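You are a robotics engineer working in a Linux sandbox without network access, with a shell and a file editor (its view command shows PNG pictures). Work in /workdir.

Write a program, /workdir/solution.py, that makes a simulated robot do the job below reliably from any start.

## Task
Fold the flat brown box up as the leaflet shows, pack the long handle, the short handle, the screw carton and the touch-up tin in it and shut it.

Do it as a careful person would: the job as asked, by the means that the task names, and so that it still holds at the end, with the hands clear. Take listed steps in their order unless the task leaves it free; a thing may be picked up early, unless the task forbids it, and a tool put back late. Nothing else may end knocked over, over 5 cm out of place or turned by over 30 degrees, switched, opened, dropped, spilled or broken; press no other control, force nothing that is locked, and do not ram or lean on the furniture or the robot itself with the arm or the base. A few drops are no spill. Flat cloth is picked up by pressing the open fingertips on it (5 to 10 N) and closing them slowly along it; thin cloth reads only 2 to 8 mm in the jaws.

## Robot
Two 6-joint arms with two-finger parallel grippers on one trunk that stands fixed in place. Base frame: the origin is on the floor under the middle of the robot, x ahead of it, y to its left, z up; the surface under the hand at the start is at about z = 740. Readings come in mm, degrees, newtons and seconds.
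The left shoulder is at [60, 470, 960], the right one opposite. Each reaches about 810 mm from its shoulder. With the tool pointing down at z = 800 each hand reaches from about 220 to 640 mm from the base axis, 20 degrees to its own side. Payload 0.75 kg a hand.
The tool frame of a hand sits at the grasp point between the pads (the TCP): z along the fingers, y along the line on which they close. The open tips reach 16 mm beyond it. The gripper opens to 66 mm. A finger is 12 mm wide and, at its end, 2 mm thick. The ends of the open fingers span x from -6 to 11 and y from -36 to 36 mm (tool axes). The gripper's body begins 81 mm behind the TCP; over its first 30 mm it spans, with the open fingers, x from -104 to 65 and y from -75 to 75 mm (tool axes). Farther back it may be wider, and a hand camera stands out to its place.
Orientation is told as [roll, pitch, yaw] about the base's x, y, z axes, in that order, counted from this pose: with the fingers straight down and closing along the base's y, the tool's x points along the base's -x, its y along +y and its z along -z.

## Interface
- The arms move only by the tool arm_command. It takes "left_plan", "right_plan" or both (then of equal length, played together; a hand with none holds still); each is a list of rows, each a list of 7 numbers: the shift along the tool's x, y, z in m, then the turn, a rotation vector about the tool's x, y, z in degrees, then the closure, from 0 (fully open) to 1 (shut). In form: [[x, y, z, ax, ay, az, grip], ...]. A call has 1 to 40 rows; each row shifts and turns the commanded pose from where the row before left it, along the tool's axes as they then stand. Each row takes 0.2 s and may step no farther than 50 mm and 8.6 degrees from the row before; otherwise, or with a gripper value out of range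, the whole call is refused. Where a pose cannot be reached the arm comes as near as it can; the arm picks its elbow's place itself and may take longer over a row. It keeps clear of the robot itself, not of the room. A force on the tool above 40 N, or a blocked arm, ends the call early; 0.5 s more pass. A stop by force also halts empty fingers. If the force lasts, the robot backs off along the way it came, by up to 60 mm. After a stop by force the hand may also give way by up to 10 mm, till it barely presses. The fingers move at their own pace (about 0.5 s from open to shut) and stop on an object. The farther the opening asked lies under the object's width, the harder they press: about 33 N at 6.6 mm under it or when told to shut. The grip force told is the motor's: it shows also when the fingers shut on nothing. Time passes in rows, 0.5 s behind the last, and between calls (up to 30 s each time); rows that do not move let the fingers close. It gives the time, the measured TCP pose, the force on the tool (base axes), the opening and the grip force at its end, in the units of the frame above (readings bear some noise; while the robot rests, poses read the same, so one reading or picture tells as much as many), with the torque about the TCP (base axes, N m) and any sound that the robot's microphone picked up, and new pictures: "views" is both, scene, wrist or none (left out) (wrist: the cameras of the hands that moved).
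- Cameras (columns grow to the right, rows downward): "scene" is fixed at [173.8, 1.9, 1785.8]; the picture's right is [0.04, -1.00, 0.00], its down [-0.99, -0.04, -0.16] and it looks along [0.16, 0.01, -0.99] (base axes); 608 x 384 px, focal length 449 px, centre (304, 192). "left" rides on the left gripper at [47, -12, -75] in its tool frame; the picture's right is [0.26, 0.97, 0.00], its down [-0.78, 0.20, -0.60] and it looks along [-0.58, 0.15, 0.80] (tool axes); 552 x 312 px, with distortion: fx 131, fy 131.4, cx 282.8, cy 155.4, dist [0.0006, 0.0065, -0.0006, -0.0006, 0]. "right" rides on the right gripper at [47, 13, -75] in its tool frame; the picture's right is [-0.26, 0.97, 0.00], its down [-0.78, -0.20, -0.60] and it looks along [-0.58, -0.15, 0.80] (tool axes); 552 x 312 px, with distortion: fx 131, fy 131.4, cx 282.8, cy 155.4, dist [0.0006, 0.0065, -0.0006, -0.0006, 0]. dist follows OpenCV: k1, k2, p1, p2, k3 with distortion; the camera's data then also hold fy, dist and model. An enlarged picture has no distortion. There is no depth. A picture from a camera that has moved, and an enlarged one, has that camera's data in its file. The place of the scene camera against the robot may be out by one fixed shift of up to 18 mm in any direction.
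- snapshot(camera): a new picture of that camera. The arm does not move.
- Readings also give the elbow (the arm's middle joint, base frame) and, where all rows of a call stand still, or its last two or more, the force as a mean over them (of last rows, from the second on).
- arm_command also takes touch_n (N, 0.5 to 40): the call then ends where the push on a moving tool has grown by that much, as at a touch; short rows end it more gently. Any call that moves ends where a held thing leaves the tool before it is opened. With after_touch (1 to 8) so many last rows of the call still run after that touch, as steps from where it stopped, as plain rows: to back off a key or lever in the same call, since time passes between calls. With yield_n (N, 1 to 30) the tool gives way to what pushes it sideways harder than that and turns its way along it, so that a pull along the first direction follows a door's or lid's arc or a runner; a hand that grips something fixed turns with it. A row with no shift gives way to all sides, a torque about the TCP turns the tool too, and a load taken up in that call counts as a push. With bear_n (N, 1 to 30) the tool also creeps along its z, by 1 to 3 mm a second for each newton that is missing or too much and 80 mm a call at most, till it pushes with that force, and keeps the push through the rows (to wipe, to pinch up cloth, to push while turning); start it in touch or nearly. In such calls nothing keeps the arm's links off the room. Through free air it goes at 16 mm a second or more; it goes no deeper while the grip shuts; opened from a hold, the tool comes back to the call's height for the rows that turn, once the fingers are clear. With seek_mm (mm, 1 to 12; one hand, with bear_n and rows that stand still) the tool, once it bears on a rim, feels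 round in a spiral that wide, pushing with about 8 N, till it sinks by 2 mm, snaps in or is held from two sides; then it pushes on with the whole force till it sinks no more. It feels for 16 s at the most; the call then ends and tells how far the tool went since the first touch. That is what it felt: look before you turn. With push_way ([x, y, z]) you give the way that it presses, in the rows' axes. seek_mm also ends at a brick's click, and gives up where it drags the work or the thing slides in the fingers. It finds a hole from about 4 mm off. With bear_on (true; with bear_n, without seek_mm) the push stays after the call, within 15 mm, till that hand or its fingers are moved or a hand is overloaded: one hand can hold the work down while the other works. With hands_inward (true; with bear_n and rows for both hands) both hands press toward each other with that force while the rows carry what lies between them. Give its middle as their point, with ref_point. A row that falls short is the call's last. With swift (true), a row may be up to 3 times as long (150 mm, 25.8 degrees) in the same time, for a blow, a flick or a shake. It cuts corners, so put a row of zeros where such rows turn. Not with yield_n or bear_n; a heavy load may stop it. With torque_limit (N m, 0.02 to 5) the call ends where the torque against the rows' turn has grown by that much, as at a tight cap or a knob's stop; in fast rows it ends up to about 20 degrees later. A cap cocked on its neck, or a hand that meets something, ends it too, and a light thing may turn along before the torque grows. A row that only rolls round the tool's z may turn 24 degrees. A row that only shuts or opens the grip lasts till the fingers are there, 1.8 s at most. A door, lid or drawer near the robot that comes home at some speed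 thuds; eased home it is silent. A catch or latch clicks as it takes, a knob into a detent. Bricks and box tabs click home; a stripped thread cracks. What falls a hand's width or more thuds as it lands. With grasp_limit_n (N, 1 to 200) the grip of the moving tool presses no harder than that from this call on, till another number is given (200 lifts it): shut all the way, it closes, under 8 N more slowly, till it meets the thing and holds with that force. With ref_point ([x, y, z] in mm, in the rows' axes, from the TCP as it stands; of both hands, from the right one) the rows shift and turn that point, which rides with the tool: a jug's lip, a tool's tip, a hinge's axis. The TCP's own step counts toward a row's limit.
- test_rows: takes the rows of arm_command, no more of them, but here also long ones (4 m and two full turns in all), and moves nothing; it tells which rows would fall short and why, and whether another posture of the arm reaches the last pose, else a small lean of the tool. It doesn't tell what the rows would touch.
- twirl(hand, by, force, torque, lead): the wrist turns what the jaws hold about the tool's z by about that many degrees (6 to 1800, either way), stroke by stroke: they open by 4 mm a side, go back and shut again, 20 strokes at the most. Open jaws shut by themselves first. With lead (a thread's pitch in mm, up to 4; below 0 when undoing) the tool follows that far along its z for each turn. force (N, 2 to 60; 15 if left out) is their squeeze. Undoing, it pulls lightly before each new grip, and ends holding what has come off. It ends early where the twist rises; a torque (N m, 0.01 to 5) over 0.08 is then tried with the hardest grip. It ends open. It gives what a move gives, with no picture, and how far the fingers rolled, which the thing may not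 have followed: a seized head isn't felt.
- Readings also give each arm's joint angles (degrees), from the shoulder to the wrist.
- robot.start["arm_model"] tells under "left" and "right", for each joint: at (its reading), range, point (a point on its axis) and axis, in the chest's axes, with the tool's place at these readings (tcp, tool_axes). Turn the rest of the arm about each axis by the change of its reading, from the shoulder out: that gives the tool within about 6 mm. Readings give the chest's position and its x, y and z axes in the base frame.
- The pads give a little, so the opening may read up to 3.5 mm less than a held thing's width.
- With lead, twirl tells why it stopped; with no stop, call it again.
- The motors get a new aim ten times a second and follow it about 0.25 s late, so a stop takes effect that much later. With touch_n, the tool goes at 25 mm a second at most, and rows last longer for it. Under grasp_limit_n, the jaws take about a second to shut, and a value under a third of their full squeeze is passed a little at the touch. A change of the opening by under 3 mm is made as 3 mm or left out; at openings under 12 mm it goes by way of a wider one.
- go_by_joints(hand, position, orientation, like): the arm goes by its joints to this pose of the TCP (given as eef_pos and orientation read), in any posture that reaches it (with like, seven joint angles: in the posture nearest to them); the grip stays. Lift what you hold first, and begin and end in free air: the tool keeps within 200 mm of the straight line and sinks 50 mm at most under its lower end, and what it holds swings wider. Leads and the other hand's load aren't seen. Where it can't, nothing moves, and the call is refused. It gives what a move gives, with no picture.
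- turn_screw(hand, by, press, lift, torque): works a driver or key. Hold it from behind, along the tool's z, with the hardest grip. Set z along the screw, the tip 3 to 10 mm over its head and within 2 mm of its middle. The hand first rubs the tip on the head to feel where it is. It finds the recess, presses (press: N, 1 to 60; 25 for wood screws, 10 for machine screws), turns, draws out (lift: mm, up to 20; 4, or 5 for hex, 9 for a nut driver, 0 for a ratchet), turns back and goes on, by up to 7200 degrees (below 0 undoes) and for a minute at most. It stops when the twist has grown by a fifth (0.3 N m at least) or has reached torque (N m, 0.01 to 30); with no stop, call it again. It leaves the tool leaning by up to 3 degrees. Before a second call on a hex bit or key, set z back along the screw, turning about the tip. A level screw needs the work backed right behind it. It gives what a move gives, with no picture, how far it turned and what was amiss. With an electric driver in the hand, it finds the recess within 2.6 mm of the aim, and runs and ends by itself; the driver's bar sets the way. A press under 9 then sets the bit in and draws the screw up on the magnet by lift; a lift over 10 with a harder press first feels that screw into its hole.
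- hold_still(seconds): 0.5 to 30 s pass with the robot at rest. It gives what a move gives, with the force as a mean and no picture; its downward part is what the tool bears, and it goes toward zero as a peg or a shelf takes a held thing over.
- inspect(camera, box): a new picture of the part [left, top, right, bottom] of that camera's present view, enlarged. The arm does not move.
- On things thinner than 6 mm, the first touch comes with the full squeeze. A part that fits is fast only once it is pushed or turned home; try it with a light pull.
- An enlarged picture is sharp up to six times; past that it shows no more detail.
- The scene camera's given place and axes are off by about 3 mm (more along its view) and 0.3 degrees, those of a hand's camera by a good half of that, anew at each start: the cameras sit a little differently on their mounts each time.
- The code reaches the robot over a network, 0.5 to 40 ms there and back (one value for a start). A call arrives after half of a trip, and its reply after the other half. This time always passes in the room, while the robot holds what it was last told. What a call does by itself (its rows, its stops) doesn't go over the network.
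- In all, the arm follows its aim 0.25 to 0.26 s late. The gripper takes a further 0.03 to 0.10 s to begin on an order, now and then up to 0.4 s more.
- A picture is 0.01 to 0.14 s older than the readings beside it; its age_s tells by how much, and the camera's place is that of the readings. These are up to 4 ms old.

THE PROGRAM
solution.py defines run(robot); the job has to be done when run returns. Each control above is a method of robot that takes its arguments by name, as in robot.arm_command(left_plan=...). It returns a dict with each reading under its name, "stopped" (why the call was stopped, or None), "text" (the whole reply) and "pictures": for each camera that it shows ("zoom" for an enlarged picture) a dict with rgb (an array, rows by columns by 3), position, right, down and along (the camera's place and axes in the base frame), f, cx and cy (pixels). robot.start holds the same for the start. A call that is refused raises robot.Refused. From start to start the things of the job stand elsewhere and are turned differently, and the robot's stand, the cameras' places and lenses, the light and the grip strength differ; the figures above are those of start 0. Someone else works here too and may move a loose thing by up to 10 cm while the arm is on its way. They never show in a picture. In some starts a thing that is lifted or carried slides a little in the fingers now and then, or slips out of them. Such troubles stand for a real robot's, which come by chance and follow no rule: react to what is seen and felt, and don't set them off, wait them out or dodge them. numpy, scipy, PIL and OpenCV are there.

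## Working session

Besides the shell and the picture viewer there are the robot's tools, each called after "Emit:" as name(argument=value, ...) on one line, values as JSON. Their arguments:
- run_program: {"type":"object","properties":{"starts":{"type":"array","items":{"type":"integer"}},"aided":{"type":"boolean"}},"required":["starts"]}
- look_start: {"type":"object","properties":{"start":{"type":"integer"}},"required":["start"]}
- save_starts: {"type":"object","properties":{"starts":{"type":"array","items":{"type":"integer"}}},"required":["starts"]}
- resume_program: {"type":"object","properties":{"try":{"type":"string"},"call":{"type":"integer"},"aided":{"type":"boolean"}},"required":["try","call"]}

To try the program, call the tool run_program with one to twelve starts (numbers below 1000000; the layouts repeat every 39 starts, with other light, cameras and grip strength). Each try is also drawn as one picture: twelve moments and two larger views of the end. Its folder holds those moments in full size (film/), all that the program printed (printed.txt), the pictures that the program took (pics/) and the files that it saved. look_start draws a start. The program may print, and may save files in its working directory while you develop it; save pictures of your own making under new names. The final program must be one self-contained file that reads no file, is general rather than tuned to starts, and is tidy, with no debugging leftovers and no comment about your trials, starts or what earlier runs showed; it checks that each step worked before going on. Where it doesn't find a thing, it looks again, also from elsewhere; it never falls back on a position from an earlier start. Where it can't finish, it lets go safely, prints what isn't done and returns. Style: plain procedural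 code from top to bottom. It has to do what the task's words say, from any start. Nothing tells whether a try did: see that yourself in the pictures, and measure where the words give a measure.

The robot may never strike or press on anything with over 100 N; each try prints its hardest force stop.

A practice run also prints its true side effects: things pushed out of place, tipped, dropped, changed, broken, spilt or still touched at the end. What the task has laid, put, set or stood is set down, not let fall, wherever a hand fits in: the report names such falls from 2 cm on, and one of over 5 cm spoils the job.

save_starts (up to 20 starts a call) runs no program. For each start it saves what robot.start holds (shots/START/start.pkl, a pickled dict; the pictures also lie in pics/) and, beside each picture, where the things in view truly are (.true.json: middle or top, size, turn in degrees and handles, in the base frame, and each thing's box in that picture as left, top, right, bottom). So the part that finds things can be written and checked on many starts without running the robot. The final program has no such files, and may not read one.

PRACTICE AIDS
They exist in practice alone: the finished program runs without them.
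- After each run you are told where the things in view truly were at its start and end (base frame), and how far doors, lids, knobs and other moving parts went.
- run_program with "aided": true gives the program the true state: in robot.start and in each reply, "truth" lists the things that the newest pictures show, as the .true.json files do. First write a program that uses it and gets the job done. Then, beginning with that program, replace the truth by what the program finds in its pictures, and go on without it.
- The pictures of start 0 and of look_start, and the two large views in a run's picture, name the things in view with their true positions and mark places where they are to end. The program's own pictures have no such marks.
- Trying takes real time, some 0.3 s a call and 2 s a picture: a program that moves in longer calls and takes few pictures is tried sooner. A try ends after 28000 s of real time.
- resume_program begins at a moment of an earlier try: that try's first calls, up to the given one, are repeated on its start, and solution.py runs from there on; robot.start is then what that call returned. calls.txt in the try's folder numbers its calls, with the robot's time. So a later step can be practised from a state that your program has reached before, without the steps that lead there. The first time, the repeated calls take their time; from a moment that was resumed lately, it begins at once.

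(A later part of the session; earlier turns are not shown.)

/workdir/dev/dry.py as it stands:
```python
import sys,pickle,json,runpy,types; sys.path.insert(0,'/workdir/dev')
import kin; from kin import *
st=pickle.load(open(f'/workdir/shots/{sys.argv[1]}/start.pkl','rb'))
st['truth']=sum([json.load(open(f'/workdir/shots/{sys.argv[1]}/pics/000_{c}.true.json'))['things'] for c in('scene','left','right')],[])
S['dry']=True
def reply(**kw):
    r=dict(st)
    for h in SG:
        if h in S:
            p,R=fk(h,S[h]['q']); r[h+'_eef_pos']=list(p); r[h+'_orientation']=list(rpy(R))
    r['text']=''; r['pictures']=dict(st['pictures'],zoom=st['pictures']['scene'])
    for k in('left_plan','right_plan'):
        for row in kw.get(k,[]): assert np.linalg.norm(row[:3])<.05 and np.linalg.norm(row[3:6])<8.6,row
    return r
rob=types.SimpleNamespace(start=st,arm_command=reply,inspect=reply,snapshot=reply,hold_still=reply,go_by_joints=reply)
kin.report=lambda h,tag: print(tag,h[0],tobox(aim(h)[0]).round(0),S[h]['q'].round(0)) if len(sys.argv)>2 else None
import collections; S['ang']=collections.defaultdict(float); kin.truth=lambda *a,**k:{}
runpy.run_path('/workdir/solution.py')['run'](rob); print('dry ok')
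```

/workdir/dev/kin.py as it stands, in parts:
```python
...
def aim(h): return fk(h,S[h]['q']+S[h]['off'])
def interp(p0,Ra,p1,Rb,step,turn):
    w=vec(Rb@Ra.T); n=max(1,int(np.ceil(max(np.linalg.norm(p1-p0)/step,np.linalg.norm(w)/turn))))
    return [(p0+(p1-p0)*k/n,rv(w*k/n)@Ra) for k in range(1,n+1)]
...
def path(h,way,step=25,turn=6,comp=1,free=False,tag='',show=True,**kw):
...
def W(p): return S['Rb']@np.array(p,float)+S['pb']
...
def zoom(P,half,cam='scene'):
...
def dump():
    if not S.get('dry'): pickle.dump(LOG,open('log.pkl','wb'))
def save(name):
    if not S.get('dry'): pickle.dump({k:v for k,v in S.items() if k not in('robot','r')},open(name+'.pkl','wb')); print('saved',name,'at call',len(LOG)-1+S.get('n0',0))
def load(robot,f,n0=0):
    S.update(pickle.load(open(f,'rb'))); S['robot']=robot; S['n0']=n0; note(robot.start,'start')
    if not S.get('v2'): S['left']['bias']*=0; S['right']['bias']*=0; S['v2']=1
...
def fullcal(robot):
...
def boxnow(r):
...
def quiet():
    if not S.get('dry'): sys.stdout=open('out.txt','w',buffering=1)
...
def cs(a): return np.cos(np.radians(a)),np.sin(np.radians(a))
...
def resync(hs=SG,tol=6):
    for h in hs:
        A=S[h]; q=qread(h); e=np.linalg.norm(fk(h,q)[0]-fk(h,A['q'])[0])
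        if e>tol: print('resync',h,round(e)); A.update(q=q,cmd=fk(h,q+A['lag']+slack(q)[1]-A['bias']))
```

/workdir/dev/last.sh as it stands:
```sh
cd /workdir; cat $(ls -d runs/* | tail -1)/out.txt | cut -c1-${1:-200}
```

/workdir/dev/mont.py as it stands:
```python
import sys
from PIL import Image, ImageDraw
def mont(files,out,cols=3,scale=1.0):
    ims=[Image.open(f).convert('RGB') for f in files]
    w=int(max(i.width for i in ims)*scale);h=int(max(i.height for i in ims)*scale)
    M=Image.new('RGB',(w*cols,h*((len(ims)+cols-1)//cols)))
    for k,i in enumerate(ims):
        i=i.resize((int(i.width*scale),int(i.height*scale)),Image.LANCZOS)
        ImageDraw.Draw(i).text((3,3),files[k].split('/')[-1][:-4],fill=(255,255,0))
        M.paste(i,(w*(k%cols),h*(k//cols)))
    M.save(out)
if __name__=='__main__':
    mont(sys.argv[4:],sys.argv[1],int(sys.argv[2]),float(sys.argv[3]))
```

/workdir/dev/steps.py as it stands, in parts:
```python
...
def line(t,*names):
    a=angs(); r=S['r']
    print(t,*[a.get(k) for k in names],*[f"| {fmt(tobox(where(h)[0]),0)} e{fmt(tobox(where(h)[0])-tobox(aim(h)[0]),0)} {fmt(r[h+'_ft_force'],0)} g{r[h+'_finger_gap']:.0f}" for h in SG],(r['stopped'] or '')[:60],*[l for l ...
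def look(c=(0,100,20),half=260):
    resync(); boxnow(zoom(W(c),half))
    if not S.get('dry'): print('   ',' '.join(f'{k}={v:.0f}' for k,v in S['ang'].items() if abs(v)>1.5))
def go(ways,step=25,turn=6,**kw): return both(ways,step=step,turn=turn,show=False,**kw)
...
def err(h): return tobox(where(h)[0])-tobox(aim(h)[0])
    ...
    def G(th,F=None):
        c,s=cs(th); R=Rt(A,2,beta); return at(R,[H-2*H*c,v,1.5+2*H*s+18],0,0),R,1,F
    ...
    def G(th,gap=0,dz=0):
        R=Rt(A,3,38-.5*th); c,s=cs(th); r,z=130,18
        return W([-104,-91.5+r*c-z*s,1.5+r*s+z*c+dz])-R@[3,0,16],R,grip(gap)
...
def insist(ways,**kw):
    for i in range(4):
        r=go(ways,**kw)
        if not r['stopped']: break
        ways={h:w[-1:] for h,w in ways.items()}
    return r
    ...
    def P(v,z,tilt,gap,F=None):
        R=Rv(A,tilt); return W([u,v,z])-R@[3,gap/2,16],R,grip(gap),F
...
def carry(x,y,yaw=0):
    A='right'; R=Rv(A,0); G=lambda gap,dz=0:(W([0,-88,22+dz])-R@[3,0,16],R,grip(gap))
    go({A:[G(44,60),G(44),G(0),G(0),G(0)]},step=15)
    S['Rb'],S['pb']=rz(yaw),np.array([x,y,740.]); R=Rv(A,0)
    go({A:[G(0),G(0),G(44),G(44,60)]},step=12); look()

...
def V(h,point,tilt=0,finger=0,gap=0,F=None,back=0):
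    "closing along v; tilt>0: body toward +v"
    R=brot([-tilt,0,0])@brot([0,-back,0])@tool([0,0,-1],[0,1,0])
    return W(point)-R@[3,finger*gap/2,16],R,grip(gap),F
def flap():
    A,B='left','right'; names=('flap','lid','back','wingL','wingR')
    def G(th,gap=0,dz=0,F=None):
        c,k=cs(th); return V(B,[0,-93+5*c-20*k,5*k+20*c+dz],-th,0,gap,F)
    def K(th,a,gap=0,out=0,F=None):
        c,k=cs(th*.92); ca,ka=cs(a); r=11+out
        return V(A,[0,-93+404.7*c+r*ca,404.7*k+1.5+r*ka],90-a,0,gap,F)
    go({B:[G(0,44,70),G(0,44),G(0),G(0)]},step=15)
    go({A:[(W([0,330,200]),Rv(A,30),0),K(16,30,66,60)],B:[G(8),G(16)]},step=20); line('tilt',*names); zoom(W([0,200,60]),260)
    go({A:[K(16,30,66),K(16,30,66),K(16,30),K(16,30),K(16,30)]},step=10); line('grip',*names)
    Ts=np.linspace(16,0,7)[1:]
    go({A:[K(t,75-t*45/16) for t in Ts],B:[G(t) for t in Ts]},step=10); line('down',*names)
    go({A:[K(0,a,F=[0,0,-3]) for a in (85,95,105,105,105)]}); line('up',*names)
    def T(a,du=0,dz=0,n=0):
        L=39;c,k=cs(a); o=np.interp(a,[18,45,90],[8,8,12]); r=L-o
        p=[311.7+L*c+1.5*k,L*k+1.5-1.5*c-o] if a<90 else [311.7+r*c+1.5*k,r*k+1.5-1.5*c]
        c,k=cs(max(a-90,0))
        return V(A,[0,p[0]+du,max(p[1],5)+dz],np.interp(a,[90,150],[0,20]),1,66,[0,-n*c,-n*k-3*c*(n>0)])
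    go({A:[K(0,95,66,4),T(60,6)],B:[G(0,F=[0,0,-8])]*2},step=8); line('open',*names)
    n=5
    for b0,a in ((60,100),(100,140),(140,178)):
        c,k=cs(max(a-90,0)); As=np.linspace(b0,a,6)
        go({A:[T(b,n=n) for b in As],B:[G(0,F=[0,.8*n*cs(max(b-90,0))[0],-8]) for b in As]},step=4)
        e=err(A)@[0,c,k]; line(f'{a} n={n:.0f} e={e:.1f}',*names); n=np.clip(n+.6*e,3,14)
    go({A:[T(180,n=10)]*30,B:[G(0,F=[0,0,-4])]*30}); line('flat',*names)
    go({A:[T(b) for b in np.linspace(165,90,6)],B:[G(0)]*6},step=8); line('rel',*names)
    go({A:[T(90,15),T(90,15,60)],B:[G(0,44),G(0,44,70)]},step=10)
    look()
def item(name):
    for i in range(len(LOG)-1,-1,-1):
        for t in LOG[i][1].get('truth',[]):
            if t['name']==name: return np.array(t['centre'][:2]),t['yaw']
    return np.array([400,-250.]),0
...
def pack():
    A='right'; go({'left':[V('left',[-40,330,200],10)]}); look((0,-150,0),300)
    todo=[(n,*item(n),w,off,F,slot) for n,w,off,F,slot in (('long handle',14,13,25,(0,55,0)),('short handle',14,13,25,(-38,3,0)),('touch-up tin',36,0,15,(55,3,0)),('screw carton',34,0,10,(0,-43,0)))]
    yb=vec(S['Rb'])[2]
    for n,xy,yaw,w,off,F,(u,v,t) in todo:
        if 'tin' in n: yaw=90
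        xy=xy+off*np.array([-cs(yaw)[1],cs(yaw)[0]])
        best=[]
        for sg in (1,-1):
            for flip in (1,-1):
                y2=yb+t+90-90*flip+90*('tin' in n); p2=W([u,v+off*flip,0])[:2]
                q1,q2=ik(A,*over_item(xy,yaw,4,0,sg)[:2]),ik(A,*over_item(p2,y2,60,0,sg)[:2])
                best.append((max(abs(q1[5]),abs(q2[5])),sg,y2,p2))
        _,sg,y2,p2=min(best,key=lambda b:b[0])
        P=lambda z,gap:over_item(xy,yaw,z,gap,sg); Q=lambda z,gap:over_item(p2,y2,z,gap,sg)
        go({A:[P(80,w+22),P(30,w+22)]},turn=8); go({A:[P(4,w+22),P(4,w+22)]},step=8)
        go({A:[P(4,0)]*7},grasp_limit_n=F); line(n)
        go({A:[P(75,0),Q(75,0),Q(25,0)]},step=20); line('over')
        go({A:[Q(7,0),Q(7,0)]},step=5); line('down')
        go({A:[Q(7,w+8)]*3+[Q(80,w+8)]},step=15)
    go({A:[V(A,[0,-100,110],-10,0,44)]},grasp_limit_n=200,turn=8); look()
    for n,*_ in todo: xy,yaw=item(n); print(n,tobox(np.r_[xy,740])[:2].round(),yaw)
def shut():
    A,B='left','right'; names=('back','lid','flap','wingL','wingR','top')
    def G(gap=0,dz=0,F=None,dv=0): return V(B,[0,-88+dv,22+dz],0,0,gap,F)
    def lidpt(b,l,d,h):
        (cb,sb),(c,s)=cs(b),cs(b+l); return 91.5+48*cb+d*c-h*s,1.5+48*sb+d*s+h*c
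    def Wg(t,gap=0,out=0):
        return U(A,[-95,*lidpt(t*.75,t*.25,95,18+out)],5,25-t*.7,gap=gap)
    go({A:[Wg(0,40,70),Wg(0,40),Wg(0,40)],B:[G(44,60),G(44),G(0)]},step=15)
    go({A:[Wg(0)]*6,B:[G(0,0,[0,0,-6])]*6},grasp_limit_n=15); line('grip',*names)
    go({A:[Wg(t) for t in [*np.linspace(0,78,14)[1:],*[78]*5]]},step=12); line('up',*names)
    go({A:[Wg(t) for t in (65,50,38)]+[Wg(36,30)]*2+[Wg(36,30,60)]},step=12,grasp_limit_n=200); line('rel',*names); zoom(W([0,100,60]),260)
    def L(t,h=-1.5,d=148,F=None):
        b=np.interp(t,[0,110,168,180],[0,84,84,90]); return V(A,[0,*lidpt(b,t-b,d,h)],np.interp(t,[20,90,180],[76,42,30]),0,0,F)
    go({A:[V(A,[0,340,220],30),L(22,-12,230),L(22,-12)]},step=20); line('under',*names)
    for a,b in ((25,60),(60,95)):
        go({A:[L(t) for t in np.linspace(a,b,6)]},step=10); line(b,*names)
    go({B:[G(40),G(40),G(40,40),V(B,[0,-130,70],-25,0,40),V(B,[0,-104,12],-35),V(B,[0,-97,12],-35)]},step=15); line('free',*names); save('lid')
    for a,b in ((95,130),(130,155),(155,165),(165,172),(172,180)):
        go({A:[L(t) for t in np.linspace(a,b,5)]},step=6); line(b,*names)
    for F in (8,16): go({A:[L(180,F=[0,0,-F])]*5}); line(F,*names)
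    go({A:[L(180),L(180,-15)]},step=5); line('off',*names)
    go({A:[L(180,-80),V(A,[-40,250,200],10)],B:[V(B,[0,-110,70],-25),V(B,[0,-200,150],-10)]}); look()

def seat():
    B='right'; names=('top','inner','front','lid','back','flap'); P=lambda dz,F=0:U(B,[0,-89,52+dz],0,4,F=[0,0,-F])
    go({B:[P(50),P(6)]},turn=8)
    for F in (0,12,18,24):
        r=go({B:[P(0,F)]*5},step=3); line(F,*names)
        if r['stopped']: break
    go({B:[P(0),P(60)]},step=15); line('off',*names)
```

```bash
sh /workdir/dev/last.sh 200
```

```text
0 76.2 102.7 89.6 -0.0 0.0 102.1 | [-39 333 218] e[-1 -0 2] [1 -0 -1] g0 | [-2 -83 69] e[-2 -1 0] [2 0 4] g0 
12 76.2 102.7 89.6 -0.0 0.0 102.1 | [-39 333 218] e[-1 -0 3] [0 -1 0] g0 | [-3 -83 67] e[-3 -1 -2] [-3 -3 15] g0 
18 77.2 101.8 89.6 -0.0 0.0 102.1 | [-39 333 218] e[-1 -0 3] [2 0 1] g0 | [-3 -83 67] e[-3 -1 -2] [2 1 24] g0 
24 80.9 98.2 89.5 -0.0 0.0 102.1 | [-39 333 218] e[-1 -0 3] [0 -0 -0] g0 | [-3 -83 67] e[-3 -1 -2] [3 1 27] g0 
off 81.4 97.6 89.5 -0.0 0.0 102.1 | [-39 333 218] e[-1 -0 3] [1 -0 -0] g0 | [-1 -82 127] e[-1 -0 -1] [-0 -1 -5] g0 
grip 0.0 -0.0 102.0 93.2 98.3 81.3 | [-95 235 35] e[-2 1 -3] [2 -3 1] g2 | [2 -89 38] e[-1 -1 0] [5 5 16] g9 
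up 64.7 4.2 102.0 90.8 98.3 81.3 | [-92 113 149] e[1 1 -5] [-7 16 -3] g3 | [2 -90 38] e[-1 -2 0] [-4 -3 10] g9 
rel 18.8 -1.3 102.0 93.1 98.3 81.3 | [-94 161 159] e[-0 -2 1] [-4 5 -2] g30 | [2 -89 38] e[-1 -1 0] [-4 -2 10] g9 
under 20.0 -1.1 102.0 93.1 98.3 81.3 | [5 296 62] e[2 1 -2] [-6 1 4] g0 | [2 -89 38] e[-1 -1 0] [-2 -0 12] g9 
60 52.0 5.7 102.0 93.1 98.3 81.3 | [5 214 169] e[2 0 -3] [2 1 -6] g0 | [2 -90 38] e[-1 -2 0] [-1 0 13] g9 
95 82.4 9.2 102.0 93.1 98.3 81.3 | [3 106 203] e[0 1 -4] [-6 8 0] g0 | [2 -90 38] e[-1 -2 0] [-2 -0 12] g9 
free 82.7 9.2 102.0 93.1 98.3 79.8 | [4 105 204] e[1 0 -3] [-6 6 0] g0 | [2 -109 26] e[-1 -3 1] [-6 -4 4] g0 
saved lid at call 203
130 90.5 38.1 102.0 93.1 98.3 79.8 | [3 12 174] e[0 0 -2] [-7 10 1] g0 | [3 -107 27] e[0 -1 2] [-4 -3 3] g0 
155 90.5 64.3 102.0 93.1 98.3 79.8 | [2 -28 125] e[-1 0 -2] [-8 11 2] g0 | [4 -107 27] e[1 -1 2] [-3 -2 2] g0 
165 90.5 75.1 102.0 93.1 98.2 79.8 | [2 -37 101] e[-1 1 -2] [-8 11 2] g0 | [4 -107 27] e[1 -1 2] [-4 -2 3] g0 
172 90.5 82.9 101.9 93.1 98.2 79.8 | [2 -43 83] e[-1 0 -2] [-9 13 3] g0 | [4 -107 27] e[1 -1 2] [-4 -2 3] g0 
180 90.5 90.5 101.8 93.1 98.2 79.8 | [2 -48 65] e[-1 1 -0] [-9 14 3] g0 | [4 -107 27] e[1 -1 1] [-3 -2 2] g0 
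8 90.6 92.0 102.5 93.1 98.2 79.8 | [2 -47 60] e[-1 1 -4] [-2 7 15] g0 | [4 -107 27] e[1 -1 1] [-2 -2 2] g0 
16 90.6 92.0 102.8 93.1 98.2 79.8 | [2 -47 60] e[-1 1 -4] [-1 6 25] g0 | [4 -107 26] e[1 -1 1] [-2 -2 3] g0 
off 89.2 87.6 101.8 93.1 98.2 79.8 | [1 -49 75] e[-2 -1 -3] [1 -1 -5] g0 | [4 -107 26] e[1 -0 1] [-1 -1 2] g0 
   box [393.9 -56.6 740. ] -1.25 res 0.6
    sideL=89 sideR=89 bearR=81 bearL=87 back=53 fearL=90 fearR=90 front=90 wingR=98 wingL=93 top=80 lid=55 inner=99 flap=102
0 79.8 99.2 89.5 54.8 52.6 101.8 | [-34 255 213] e[1 0 -2] [6 -5 -0] g0 | [-2 -82 69] e[-2 0 1] [2 1 3] g0 
12 79.8 99.2 90.2 54.8 52.6 101.8 | [-34 255 213] e[1 0 -2] [6 -4 -1] g0 | [-2 -82 67] e[-2 -0 -2] [4 3 19] g0 
18 80.6 98.5 90.1 54.8 52.6 101.8 | [-34 255 214] e[1 0 -2] [5 -5 -1] g0 | [-3 -82 67] e[-3 -0 -2] [-0 -2 23] g0 
24 86.0 93.2 89.4 54.8 52.6 101.8 | [-34 255 214] e[1 1 -2] [4 -3 -2] g0 | [-2 -83 66] e[-2 -1 -2] [4 4 27] g0 
off 86.3 92.8 89.4 54.8 52.6 101.8 | [-34 255 214] e[1 1 -2] [4 -3 -1] g0 | [-1 -82 128] e[-1 0 -0] [-2 -1 -6] g0 
   box [393.8 -56.6 740. ] -1.27 res 0.6
    sideL=89 sideR=89 bearR=81 bearL=87 back=53 fearL=90 fearR=90 front=89 wingR=98 wingL=93 top=86 lid=55 inner=93 flap=102
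```

```bash
cd /workdir
python3 - <<'E'
s=open('dev/steps.py').read()
i=s.index("    go({A:[K(0,a,F=[0,0,-3])"); j=s.index("def item(name)")
s=s[:i]+'''    go({A:[K(0,a,F=[0,0,-3]) for a in (90,110,130,130,130,130,130)]}); line('up',*names)
    go({A:[K(0,105),K(0,80),K(0,78,30),K(0,78,30),K(0,78,30,60)],B:[G(0),G(0),G(0),G(0,44),G(0,44,70)]},step=12); line('open',*names)
    look()
'''+s[j:]
i=s.index("    for a,b in ((95,130)"); j=s.index("def seat()")
s=s[:i]+'''    go({A:[L(t,d=np.interp(t,[95,150],[148,125])) for t in np.linspace(95,150,9)]},step=8); line(150,*names); save('lid2')
    tuck()
def tuck():
    A,B='left','right'; names=('back','lid','flap','wingL','wingR','top')
    def C(al,ahead,F=None,dz=0):
        "lower finger tip 'ahead' of the flap hinge, 26 below it"
        c,s=cs(al); return V(B,[0,91.5-172.2*c-ahead,49.5+172.2*s-24+dz],-20,-1,54,F)
    go({B:[V(B,[0,-125,20],-30),V(B,[0,-135,130],-20,-1,54),C(30,30,dz=25),C(30,30,dz=4),C(24,30)]},step=12); line('over',*names)
    K=lambda dv,z,n=0:V(A,[0,94+dv,z],25,0,0,[0,-n,0])
    go({A:[V(A,[0,20,150],30),K(14,90),K(14,38),K(2,38),K(0,38,3)]},step=12); line('backed',*names); zoom(W([0,0,60]),200)
    go({B:[C(18,26)],A:[K(0,38,3)]},step=5); line(18,*names)
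    for ah,n in ((16,3),(8,7),(0,11),(-2,12)):
        insist({B:[C(18,ah,[0,n,0])]*2,A:[K(0,38,3+n*.7)]*2},step=3); line(f'in{ah}',*names)
    for al in (14,10):
        insist({B:[C(al,-1,[0,11,-1])]*2,A:[K(0,38,10)]*2},step=3); line(al,*names)
    go({B:[C(10,8),C(10,24)],A:[K(0,38,3)]*2},step=4); line('out',*names)
    for F in (0,8,16): go({B:[C(0,26,[0,0,-F],-4)]*3,A:[K(0,38,3)]*3},step=5); line(F,*names)
    go({B:[C(0,26),C(0,26,dz=15)],A:[K(6,38)]*2},step=5); line('off',*names)
    go({A:[K(15,90),V(A,[-40,250,200],10)],B:[C(0,26,dz=70),V(B,[0,-200,150],-10)]}); look()
'''+s[j:]
open('dev/steps.py','w').write(s)
E
cat > solution.py <<'E'
import sys; sys.path.insert(0,'/workdir/dev')
from steps import *
def run(robot):
    quiet()
    if S.get('dry'): fullcal(robot); carry(390,-50)
    else: load(robot,'/workdir/runs/049_start3/wing1.pkl',145)
    go({'right':[V('right',[0,-60,100],-10,0,44)]})
    flap(); seat(); pack(); save('pack'); shut()
    robot.hold_still(seconds=20); look()
    dump()
E
python3 dev/dry.py 3 | tail -1
```

```text
dry ok
```

Emit:
resume_program(try="049_start3", call=145, aided=true)

```text
start 3: the program crashed; ended at 514 s after 44 calls; force stops 0; side effects: none; picture: runs/053_start3/film.png
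truly, at the start (base frame, mm): flat brown box middle [390.0, 8.0, 741.0], turned -2.0 degrees; long handle middle [390.0, -291.0, 748.0], turned 86.0 degrees; flat brown box inside top [390.0, 10.0, 743.0], turned -2.0 degrees; short handle middle [464.0, -269.0, 748.0], turned -97.0 degrees; screw carton middle [571.0, -197.0, 750.0], turned -23.0 degrees; touch-up tin middle [543.0, -325.0, 751.0], turned 74.0 degrees; flat brown box left side middle [264.0, 12.0, 741.0], turned to 0.0 degrees (shut 90.0, open 0.0); flat brown box left front ear middle [260.0, -105.0, 741.0], turned to -0.0 degrees (shut 90.0, open 0.0); flat brown box left back ear middle [268.0, 127.0, 741.0], turned to 0.0 degrees (shut 90.0, open 0.0); flat brown box front wall middle [386.0, -108.0, 741.0], turned to -0.0 degrees (shut 90.0, open 0.0); flat brown box wall top middle [385.0, -135.0, 741.0], turned to -0.0 degrees (shut 90.0, open 0.0); flat brown box back wall middle [393.0, 124.0, 741.0], turned to -0.0 degrees (shut 90.0, open 0.0); flat brown box inner wall middle [384.0, -162.0, 741.0], turned to 0.0 degrees (shut 90.0, open 0.0); flat brown box right side middle [515.0, 4.0, 741.0], turned to 0.0 degrees (shut 90.0, open 0.0); flat brown box left lid wing middle [281.0, 241.0, 741.0], turned to 0.0 degrees (shut 90.0, open 0.0); flat brown box right front ear middle [511.0, -113.0, 741.0], turned to -0.0 degrees (shut 90.0, open 0.0)
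truly, at the end (base frame, mm): flat brown box middle [413.0, 137.0, 742.0], turned -3.0 degrees; long handle middle [383.0, -293.0, 748.0], turned 88.0 degrees; flat brown box inside top [413.0, 139.0, 743.0], turned -3.0 degrees; short handle middle [354.0, -50.0, 748.0], turned 180.0 degrees; screw carton middle [391.0, -97.0, 750.0], turned -1.0 degrees; touch-up tin middle [444.0, -48.0, 751.0], turned 73.0 degrees; flat brown box left back ear middle [343.0, 233.0, 766.0], turned to 81.3 degrees (shut 90.0, open 0.0); flat brown box wall top middle [409.0, 49.0, 790.0], turned to 77.6 degrees (shut 90.0, open 0.0); flat brown box left lid wing middle [328.0, 371.0, 760.0], turned to 92.4 degrees (shut 90.0, open 0.0); flat brown box front wall middle [409.0, 45.0, 766.0], turned to 89.6 degrees (shut 90.0, open 0.0); flat brown box back wall middle [419.0, 253.0, 742.0], turned to -0.0 degrees (shut 90.0, open 0.0); flat brown box inner wall middle [409.0, 52.0, 767.0], turned to 101.3 degrees (shut 90.0, open 0.0); flat brown box right back ear middle [493.0, 226.0, 766.0], turned to 80.4 degrees (shut 90.0, open 0.0); flat brown box lid middle [424.0, 363.0, 741.0], turned to 0.0 degrees (shut 90.0, open 0.0); flat brown box left side middle [312.0, 142.0, 766.0], turned to 89.4 degrees (shut 90.0, open 0.0); flat brown box right lid wing middle [519.0, 362.0, 760.0], turned to 98.1 degrees (shut 90.0, open 0.0)
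truly, parts that move: flat brown box left side turns from 90 (shut) to 0 (open) degrees: 0 at the start, 0 to 89.4 on the way, 89.4 at the end; flat brown box left front ear turns from 90 (shut) to 0 (open) degrees: -0 at the start, -0 to -0 on the way, -0 at the end; flat brown box left back ear turns from 90 (shut) to 0 (open) degrees: 0 at the start, 0 to 81.3 on the way, 81.3 at the end; flat brown box front wall turns from 90 (shut) to 0 (open) degrees: -0 at the start, -0 to 90.5 on the way, 89.6 at the end; flat brown box wall top turns from 90 (shut) to 0 (open) degrees: -0 at the start, -0 to 83.9 on the way, 77.6 at the end; flat brown box back wall turns from 90 (shut) to 0 (open) degrees: -0 at the start, -0 to 0.2 on the way, -0 at the end; flat brown box inner wall turns from 90 (shut) to 0 (open) degrees: 0 at the start, 0 to 102.7 on the way, 101.3 at the end; flat brown box right side turns from 90 (shut) to 0 (open) degrees: 0 at the start, 0 to 89.3 on the way, 89.3 at the end
Traceback (most recent call last):
  File "solution.py", line 8, in run
    flap(); seat(); pack(); save('pack'); shut()
                                          ~~~~^^
  File "/workdir/dev/steps.py", line 242, in shut
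    go({A:[Wg(0,40,70),Wg(0,40),Wg(0,40)],B:[G(44,60),G(44),G(0)]},step=15)
    ~~^^^^^^^^^^^^^^^^^^^^^^^^^^^^^^^^^^^^^^^^^^^^^^^^^^^^^^^^^^^^^^^^^^^^^
  File "/workdir/dev/steps.py", line 9, in go
    def go(ways,step=25,turn=6,**kw): return both(ways,step=step,turn=turn,show=False,**kw)
                                             ~~~~^^^^^^^^^^^^^^^^^^^^^^^^^^^^^^^^^^^^^^^^^^
  File "/workdir/dev/kin.py", line 219, in both
    if q is None or ((q-A['off']<LO+1)|(q-A['off']>HI-1)).any(): dump(); raise RuntimeError(f'unreachable {h} {tag} {a} {q}')
                                                                         ^^^^^^^^^^^^^^^^^^^^^^^^^^^^^^^^^^^^^^^^^^^^^^^^^^^^
RuntimeError: unreachable right  [409.69614384  23.64094934 841.46961551] None
```

```bash
sh /workdir/dev/last.sh 200 | sed -n '3,7p;33,$p'
```

```text
down 67.8 -0.0 -0.0 92.4 98.3 | [5 319 29] e[2 0 1] [-7 6 14] g3 | [2 -91 37] e[-1 -3 1] [-6 -9 3] g8 
up 128.6 0.0 0.2 92.4 98.3 | [6 292 25] e[3 -3 3] [-1 2 10] g2 | [1 -89 37] e[-2 -1 1] [-6 -8 2] g8 
open 67.0 0.0 0.2 92.4 98.3 | [4 329 86] e[1 -1 -1] [0 0 -5] g30 | [2 -89 105] e[-1 -1 -1] [-1 -2 -6] g44 
   box [392.9 -52.2 740. ] -1.28 res 0.8
    sideL=89 sideR=89 bearR=81 bearL=81 fearL=90 fearR=90 front=90 wingR=98 wingL=92 top=76 inner=102 flap=67
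saved pack at call 189
```

```bash
sh /workdir/dev/last.sh 170 | sed -n '8,32p'; cd /workdir; python3 dev/mont.py /tmp/m.png 3 0.7 runs/053_start3/film/{06,07,08,09,10,11}_*.png
```

```text
0 76.4 102.5 89.6 0.0 0.2 67.0 | [5 330 88] e[3 -1 1] [2 -1 -5] g30 | [-1 -84 70] e[-1 -2 1] [2 1 3] g0 
12 76.5 102.4 89.7 0.0 0.2 66.9 | [5 330 88] e[3 -0 2] [1 -1 -4] g30 | [-2 -85 67] e[-2 -2 -2] [2 2 20] g0 
18 79.2 99.8 89.7 0.0 0.2 66.9 | [5 330 89] e[3 -0 2] [2 -1 -5] g30 | [-2 -84 67] e[-2 -2 -2] [3 4 24] g0 
24 83.5 95.6 89.4 0.0 0.2 66.9 | [5 330 89] e[3 -1 3] [1 -1 -5] g30 | [-2 -84 66] e[-2 -2 -2] [3 4 27] g0 
off 83.9 95.2 89.4 0.0 0.2 66.9 | [6 330 90] e[3 -1 3] [2 -1 -3] g30 | [0 -83 129] e[0 -1 1] [-2 -1 -4] g0 
   box [392.9 -52.4 740. ] -1.33 res 0.8
    sideL=89 sideR=89 bearR=81 bearL=81 fearL=90 fearR=90 front=89 wingR=98 wingL=92 top=84 inner=95 flap=67
long handle | [-37 331 217] e[1 -2 1] [0 -0 -4] g0 | [-10 -237 24] e[-0 -2 4] [4 2 6] g16 
over | [-36 331 218] e[0 0 0] [0 1 -0] g0 | [-10 -237 92] e[0 0 0] [-1 -1 1] g0 stopped in row 4 (right hand): the held thing left the tool;
down | [-36 331 218] e[0 -0 0] [0 0 -0] g0 | [2 66 21] e[-1 -2 -2] [-12 -18 1] g0 
short handle | [-36 331 218] e[0 -0 0] [0 -0 -1] g0 | [88 -216 18] e[-2 -3 -2] [4 2 8] g16 
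over | [-36 331 218] e[0 -0 0] [1 -0 -0] g0 | [-38 -11 37] e[-3 -1 -4] [3 2 -0] g16 
down | [-36 331 218] e[0 -0 0] [-1 -0 0] g0 | [-39 -12 19] e[-4 -2 -4] [2 2 1] g16 
touch-up tin | [-36 331 218] e[0 -0 0] [0 -0 1] g0 | [155 -268 18] e[-1 -2 -2] [5 2 7] g33 
over | [-36 331 218] e[0 -0 0] [0 0 0] g0 | [54 6 40] e[-1 -0 -1] [3 4 3] g33 
down | [-36 331 218] e[0 -0 0] [-1 0 -0] g0 | [53 5 20] e[-2 -1 -3] [2 2 2] g33 
screw carton | [-36 331 218] e[0 -0 0] [-1 0 0] g0 | [181 -144 15] e[-3 -3 -5] [-1 1 4] g33 
over | [-36 331 218] e[0 -0 0] [-1 0 0] g0 | [1 -44 40] e[-2 -1 -1] [2 1 3] g33 
down | [-36 331 218] e[0 -0 0] [-1 -1 -0] g0 | [1 -44 21] e[-2 -1 -2] [3 2 3] g33 
   box [413.3 137.2 740. ] -2.76 res 0.7
    sideL=89 sideR=89 bearR=80 bearL=81 fearL=90 fearR=90 front=90 wingR=98 wingL=92 top=78 inner=101 flap=66
long handle [  -9. -431.] 88.0
short handle [ -50. -190.] 180.0
touch-up tin [  40. -184.] 73.0
screw carton [ -11. -235.] -1.0
```

View /tmp/m.png

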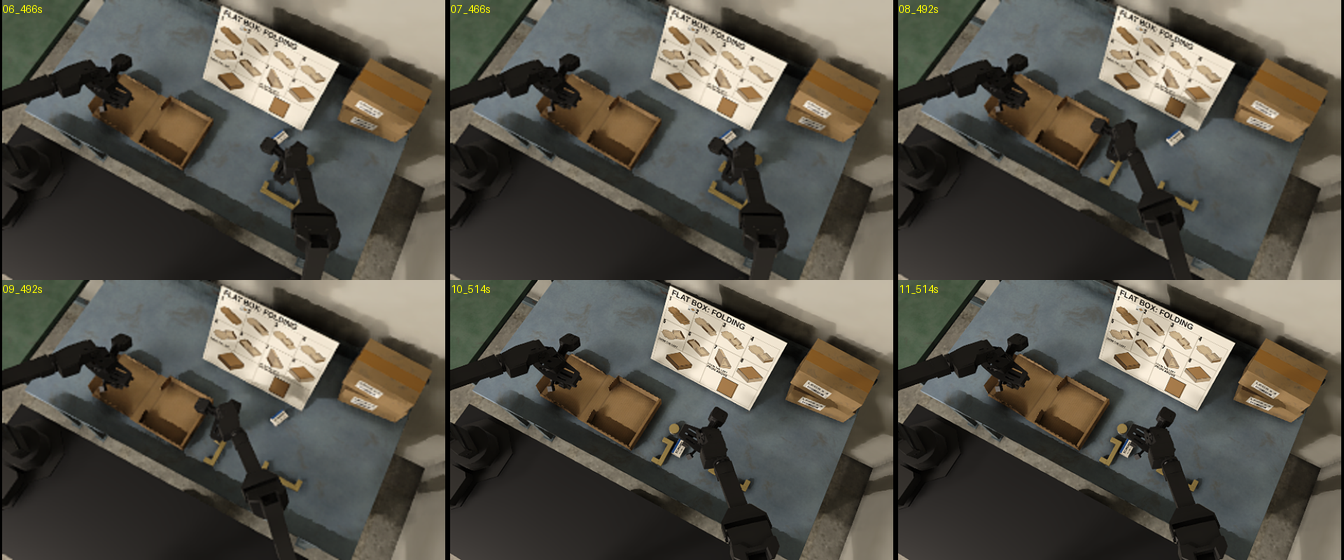

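```bash
cd /workdir
python3 - <<'E'
s=open('dev/steps.py').read()
s=s.replace('''    todo=[(n,*item(n),w,off,F,slot) for''','''    todo=[(n,0,0,w,off,F,slot) for''')
s=s.replace('''        if 'tin' in n: yaw=90
''','''        xy,yaw=item(n)
        if 'tin' in n: yaw=90
''')
s=s.replace('''        go({A:[P(75,0),Q(75,0),Q(25,0)]},step=20); line('over')
''','''        r=go({A:[P(75,0),Q(75,0),Q(25,0)]},step=20); line('over')
        if r['stopped']:
            go({A:[(aim(A)[0]+[0,0,50],None,0)]}); look((0,-150,0),300); todo.append((n,0,0,w,off,F,(u,v,t))); continue
''')
s=s.replace("go({A:[P(4,w+22),P(4,w+22)]},step=8)","go({A:[P(4,w+22),P(2,w+22)]},step=8)")
open('dev/steps.py','w').write(s)
E
python3 dev/dry.py 3 | tail -1
```

```text
dry ok
```

Emit:
resume_program(try="049_start3", call=145, aided=true)

```text
start 3: the program ran to its end; ended at 594 s after 72 calls; force stops 0; side effects: order box flap is still touched; picture: runs/054_start3/film.png
truly, at the start (base frame, mm): flat brown box middle [390.0, 8.0, 741.0], turned -2.0 degrees; long handle middle [390.0, -291.0, 748.0], turned 86.0 degrees; flat brown box inside top [390.0, 10.0, 743.0], turned -2.0 degrees; short handle middle [464.0, -269.0, 748.0], turned -97.0 degrees; screw carton middle [571.0, -197.0, 750.0], turned -23.0 degrees; touch-up tin middle [543.0, -325.0, 751.0], turned 74.0 degrees; flat brown box left side middle [264.0, 12.0, 741.0], turned to 0.0 degrees (shut 90.0, open 0.0); flat brown box left front ear middle [260.0, -105.0, 741.0], turned to -0.0 degrees (shut 90.0, open 0.0); flat brown box left back ear middle [268.0, 127.0, 741.0], turned to 0.0 degrees (shut 90.0, open 0.0); flat brown box front wall middle [386.0, -108.0, 741.0], turned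 to -0.0 degrees (shut 90.0, open 0.0); flat brown box wall top middle [385.0, -135.0, 741.0], turned to -0.0 degrees (shut 90.0, open 0.0); flat brown box back wall middle [393.0, 124.0, 741.0], turned to -0.0 degrees (shut 90.0, open 0.0); flat brown box inner wall middle [384.0, -162.0, 741.0], turned to 0.0 degrees (shut 90.0, open 0.0); flat brown box right side middle [515.0, 4.0, 741.0], turned to 0.0 degrees (shut 90.0, open 0.0); flat brown box left lid wing middle [281.0, 241.0, 741.0], turned to 0.0 degrees (shut 90.0, open 0.0); flat brown box right front ear middle [511.0, -113.0, 741.0], turned to -0.0 degrees (shut 90.0, open 0.0)
truly, at the end (base frame, mm): flat brown box middle [400.0, -91.0, 741.0], turned -2.0 degrees; long handle middle [400.0, -36.0, 751.0], turned -1.0 degrees; flat brown box inside top [400.0, -89.0, 743.0], turned -2.0 degrees; short handle middle [362.0, -86.0, 751.0], turned 179.0 degrees; screw carton middle [398.0, -134.0, 753.0], turned -1.0 degrees; touch-up tin middle [452.0, -86.0, 754.0], turned 72.0 degrees; flat brown box lid flap middle [398.0, -158.0, 843.0], turned to 96.8 degrees (shut 90.0, open 0.0); flat brown box wall top middle [397.0, -179.0, 790.0], turned to 83.3 degrees (shut 90.0, open 0.0); flat brown box lid middle [400.0, -73.0, 825.0], turned to 70.8 degrees (shut 90.0, open 0.0); flat brown box back wall middle [402.0, 3.0, 766.0], turned to 84.5 degrees (shut 90.0, open 0.0); flat brown box inner wall middle [397.0, -175.0, 767.0], turned to 95.8 degrees (shut 90.0, open 0.0); flat brown box front wall middle [397.0, -182.0, 766.0], turned to 89.4 degrees (shut 90.0, open 0.0); flat brown box left back ear middle [327.0, 0.0, 766.0], turned to 89.1 degrees (shut 90.0, open 0.0); flat brown box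 left lid wing middle [304.0, -81.0, 810.0], turned to 94.5 degrees (shut 90.0, open 0.0); flat brown box right back ear middle [477.0, -4.0, 766.0], turned to 89.1 degrees (shut 90.0, open 0.0); flat brown box right lid wing middle [494.0, -87.0, 810.0], turned to 97.7 degrees (shut 90.0, open 0.0)
truly, parts that move: flat brown box left side turns from 90 (shut) to 0 (open) degrees: 0 at the start, 0 to 89.4 on the way, 88.9 at the end; flat brown box left front ear turns from 90 (shut) to 0 (open) degrees: -0 at the start, -0 to -0 on the way, -0 at the end; flat brown box left back ear turns from 90 (shut) to 0 (open) degrees: 0 at the start, 0 to 90.1 on the way, 89.1 at the end; flat brown box front wall turns from 90 (shut) to 0 (open) degrees: -0 at the start, -0 to 90.1 on the way, 89.4 at the end; flat brown box wall top turns from 90 (shut) to 0 (open) degrees: -0 at the start, -0 to 85.1 on the way, 83.3 at the end; flat brown box back wall turns from 90 (shut) to 0 (open) degrees: -0 at the start, -0 to 90.6 on the way, 84.5 at the end; flat brown box inner wall turns from 90 (shut) to 0 (open) degrees: 0 at the start, 0 to 102.8 on the way, 95.8 at the end; flat brown box right side turns from 90 (shut) to 0 (open) degrees: 0 at the start, 0 to 89.3 on the way, 88.9 at the end
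```

```bash
sh /workdir/dev/last.sh 200 | sed -n '15,$p' | grep -v "^over |\|^down |"
```

```text
long handle | [-36 331 218] e[1 -2 2] [4 -2 -3] g0 | [-12 -238 22] e[-2 -3 2] [4 3 -1] g16 
short handle | [-36 330 220] e[1 -3 4] [3 -1 -0] g0 | [88 -216 20] e[-2 -3 -0] [5 3 -1] g16 
touch-up tin | [-36 330 222] e[1 -3 6] [2 0 -1] g0 | [154 -269 21] e[-3 -3 1] [-1 1 1] g34 
screw carton | [-36 330 223] e[1 -3 7] [2 -1 -1] g0 | [182 -144 18] e[-2 -3 -2] [-2 -0 0] g33 
resync left 8
   box [393.2 -53.1 740. ] -1.77 res 0.6
    sideL=89 sideR=89 bearR=81 bearL=81 fearL=90 fearR=90 front=89 wingR=98 wingL=92 top=85 inner=94 flap=67
long handle [-2. 53.] -1.0
short handle [-38.   1.] 179.0
touch-up tin [52.  5.] 72.0
screw carton [ -1. -45.] -2.0
saved pack at call 188
grip 0.2 -0.2 67.1 95.7 98.3 84.9 | [-97 237 28] e[-4 3 -10] [-0 -2 2] g2 | [2 -88 38] e[-1 -0 0] [1 2 12] g9 
up 63.6 9.2 67.1 91.4 98.3 84.9 | [-93 116 149] e[0 3 -5] [-7 16 4] g3 | [2 -88 38] e[-1 -0 0] [-1 -2 13] g9 
rel 17.7 -1.5 67.1 94.5 98.3 84.9 | [-95 165 152] e[-1 2 -7] [-3 5 -2] g30 | [1 -88 38] e[-2 -0 0] [-0 -0 13] g9 
under 18.5 -1.5 67.1 94.5 98.3 84.8 | [3 299 55] e[-0 4 -9] [-5 1 5] g0 | [1 -88 38] e[-2 -0 0] [1 -1 13] g9 
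60 50.3 5.9 67.1 94.5 98.3 84.8 | [3 217 161] e[0 3 -11] [1 1 -5] g0 | [2 -88 38] e[-1 -0 0] [0 0 13] g9 
95 81.9 9.2 67.1 94.5 98.3 84.8 | [4 109 195] e[1 4 -12] [-7 6 -1] g0 | [2 -88 38] e[-1 -0 0] [-0 0 13] g9 
free 82.3 9.1 67.1 94.5 98.3 83.3 | [3 108 195] e[0 3 -12] [-3 3 1] g0 | [2 -108 26] e[-1 -2 1] [-6 -4 4] g0 
saved lid at call 197
150 90.5 61.6 67.1 94.5 98.3 83.3 | [3 -0 118] e[-0 2 -8] [-7 9 2] g0 | [4 -107 27] e[1 -0 2] [-5 -4 3] g0 
saved lid2 at call 198
over 90.5 62.9 67.6 94.5 98.2 83.3 | [3 -1 116] e[-0 1 -10] [-4 6 1] g0 | [3 -75 123] e[0 1 3] [3 2 4] g54 
backed 90.5 63.8 67.6 94.5 98.2 83.3 | [-1 100 45] e[-4 -0 -8] [-6 9 2] g0 | [3 -76 121] e[-0 -1 1] [1 0 5] g54 
18 90.5 69.3 67.6 94.5 98.2 83.3 | [-1 100 44] e[-4 -1 -8] [-6 8 3] g0 | [3 -78 106] e[0 1 3] [1 2 4] g54 
in16 90.5 68.1 83.4 94.5 98.2 83.3 | [-1 100 44] e[-4 -1 -8] [-5 10 1] g0 | [2 -68 105] e[-1 1 2] [-7 -8 2] g54 
in8 90.5 65.9 106.2 94.5 98.2 83.3 | [-2 98 45] e[-5 -3 -8] [-3 9 0] g0 | [-1 -55 107] e[-4 5 4] [-7 -10 1] g54 
in0 90.2 60.1 121.7 94.5 98.2 83.3 | [-4 95 46] e[-7 -6 -7] [-4 10 0] g0 | [-3 -42 110] e[-6 11 7] [-6 -10 2] g54 
in-2 90.3 58.1 123.7 94.5 98.2 83.3 | [-4 93 46] e[-7 -8 -6] [2 3 1] g0 | [-5 -39 110] e[-8 12 7] [-6 -9 1] g54 
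14 90.2 63.6 128.3 94.5 98.2 83.3 | [-4 93 46] e[-7 -8 -6] [-1 3 1] g0 | [-4 -41 100] e[-7 13 8] [1 1 6] g54 
10 90.0 66.5 131.0 94.5 98.2 83.3 | [-4 93 46] e[-7 -8 -7] [1 2 1] g0 | [-4 -41 94] e[-7 16 14] [1 2 11] g54 
out 90.6 65.9 130.0 94.5 98.2 83.3 | [1 100 44] e[-2 -1 -8] [0 -2 2] g0 | [4 -73 94] e[1 10 14] [8 11 2] g55 
0 87.1 87.6 125.7 94.5 97.7 83.3 | [1 101 44] e[-2 0 -9] [-1 0 2] g0 | [7 -80 61] e[4 7 16] [0 1 14] g62 
8 87.7 88.3 124.5 94.5 97.7 83.3 | [1 101 43] e[-2 0 -9] [-2 0 2] g0 | [7 -81 59] e[4 6 14] [2 4 23] g62 
16 87.6 88.4 124.5 94.5 97.7 83.3 | [1 101 43] e[-2 1 -10] [-1 0 2] g0 | [7 -81 59] e[4 6 14] [3 4 31] g62 
off 90.1 81.3 122.5 94.5 97.7 83.3 | [0 112 36] e[-3 6 -16] [7 -7 -5] g0 | [6 -86 71] e[3 1 6] [1 0 -4] g56 
   box [399.5 -90.8 740. ] -1.57 res 0.7
    sideL=89 sideR=89 bearR=89 bearL=89 back=84 fearL=90 fearR=90 front=89 wingR=98 wingL=94 top=83 lid=70 inner=96 flap=98
   box [399.6 -91.  740. ] -1.52 res 0.7
    sideL=89 sideR=89 bearR=89 bearL=89 back=84 fearL=90 fearR=90 front=89 wingR=98 wingL=94 top=83 lid=71 inner=96 flap=97
```

```bash
cd /workdir; ls runs/054_start3/film; python3 dev/mont.py /tmp/m.png 2 1 runs/054_start3/film/11_*.png $(ls runs/054_start3/pics/*zoom.png | tail -3); tail -5 runs/054_start3/calls.txt; python3 - <<'E'
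import pickle
L=pickle.load(open('runs/054_start3/log.pkl','rb'))
for t,r,_ in L[-5:]:
    print(t,r.get('left_eef_pos'),r.get('right_eef_pos'),r['text'][-200:].replace('\n',' / ') if r.get('stopped') else '')
E
```

```text
00_394s.png
01_415s.png
02_415s.png
03_439s.png
04_464s.png
05_489s.png
06_489s.png
07_516s.png
08_543s.png
09_572s.png
10_572s.png
11_594s.png
213 572.1 s arm_command
214 573.8 s arm_command
215 573.8 s inspect
216 594.3 s hold_still
217 594.3 s inspect
 [394.6, 49.6, 781.3] [395.8, -133.4, 799.2] 
 [394.3, 60.4, 774.7] [394.9, -139.0, 810.5] 
 [397.5, 67.5, 826.0] [392.4, -141.7, 854.8] est position: [-0.2, 0.1, 960.1] / chest axes: [[1.0, 0.0, 0.0], [0.0, 1.0, 0.0], [0.0, 0.0, 1.0]] / stopped in row 3 (right hand): the held thing left the tool; the commanded pose is now the measured one
zoom None None 
zoom None None 
```

View /tmp/m.png

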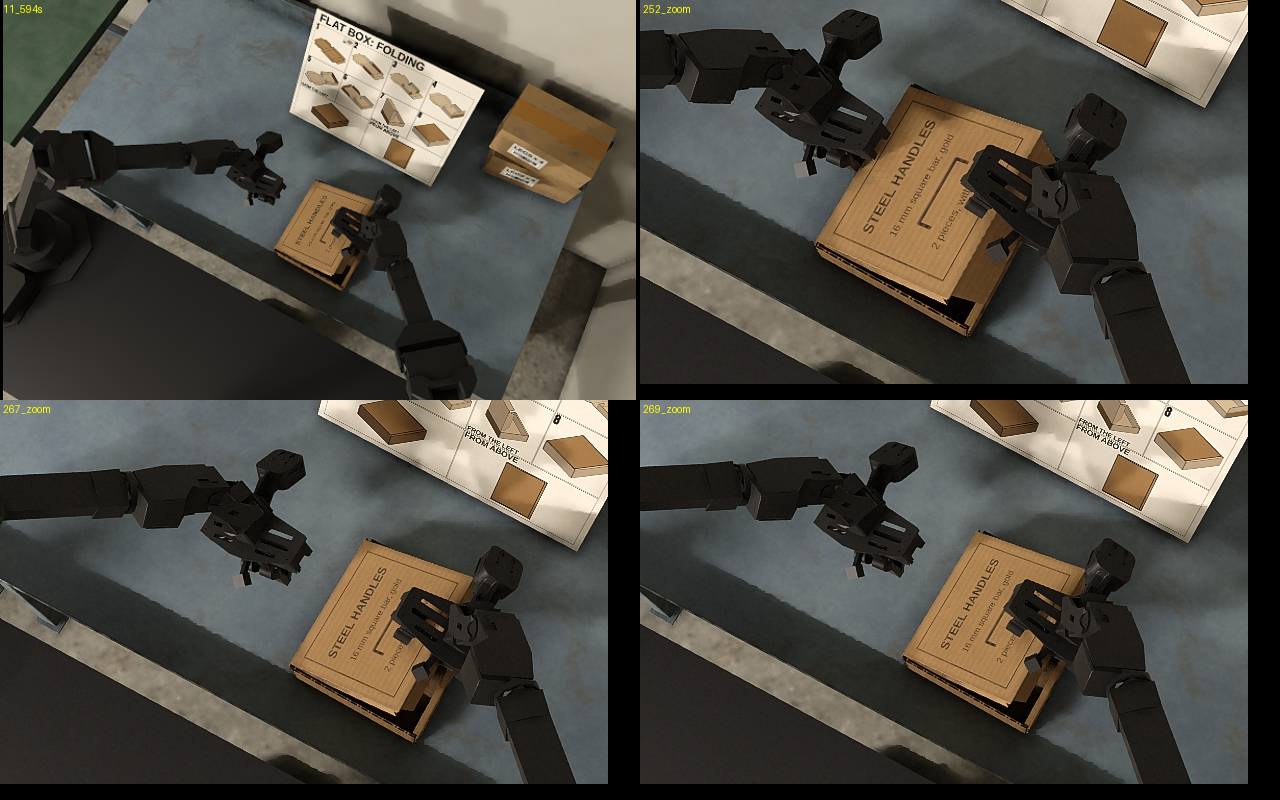

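```bash
cd /workdir
python3 - <<'E'
s=open('dev/steps.py').read()
s=s.replace("    resync(); boxnow(zoom","    boxnow(zoom")
i=s.index("def tuck()"); j=s.index("def seat()")
s=s[:i]+'''def tuck():
    A,B='left','right'; names=('back','lid','flap','wingL','wingR','top')
    def C(al,a,gap,tilt,n=0,P=0,dz=0):
        c,s=cs(al); return V(B,[0,91.5-(172.2-a)*c+1.5*s,49.5+(172.2-a)*s+1.5*c+dz],tilt,1,gap,[0,n,-P])
    go({B:[V(B,[0,-125,20],-30),V(B,[0,-120,150],-10,0,66),C(30,28,66,-4,dz=22),C(30,28,66,-4,dz=3),C(24,28,66,-8)]},step=12); line('over',*names)
    K=lambda dv,z,n=0:V(A,[0,94+dv,z],25,0,0,[0,-n,0])
    go({A:[V(A,[0,25,150],30),K(14,90),K(14,38),K(2,38),K(0,38,3)]},step=12); line('backed',*names)
    go({B:[C(18,28,66,-12)]},step=5); line(18,*names)
    n=6
    insist({B:[C(18,47,46,-12,n)]*2,A:[K(0,38,2+n)]*2},step=3); line('in',*names)
    n=np.clip(n-.8*err(B)[1],2,13)
    insist({B:[C(18,47,46,-12,n)]*3,A:[K(0,38,2+n)]*3},step=3); line(f'in {n:.1f}',*names)
    insist({B:[C(11.5,47,46,-16,n,1)]*2,A:[K(0,38,2+n)]*2},step=3); line(11,*names)
    insist({B:[C(11,47,66,-8,0,2)]*2,A:[K(0,38,3)]*2},step=3); line('out',*names)
    for F in (3,10,16): insist({B:[C(0,47,66,0,0,F)]*3,A:[K(0,38,3)]*3},step=5); line(F,*names)
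    insist({B:[C(0,47,66,0),C(0,47,66,0,dz=15)],A:[K(6,38)]*2},step=5); line('off',*names)
    insist({A:[K(15,90),V(A,[-40,250,200],10)],B:[C(0,47,66,0,dz=70),V(B,[0,-200,150],-10)]}); look()
'''+s[j:]
open('dev/steps.py','w').write(s)
E
python3 dev/dry.py 3 | tail -1
```

```text
dry ok
```

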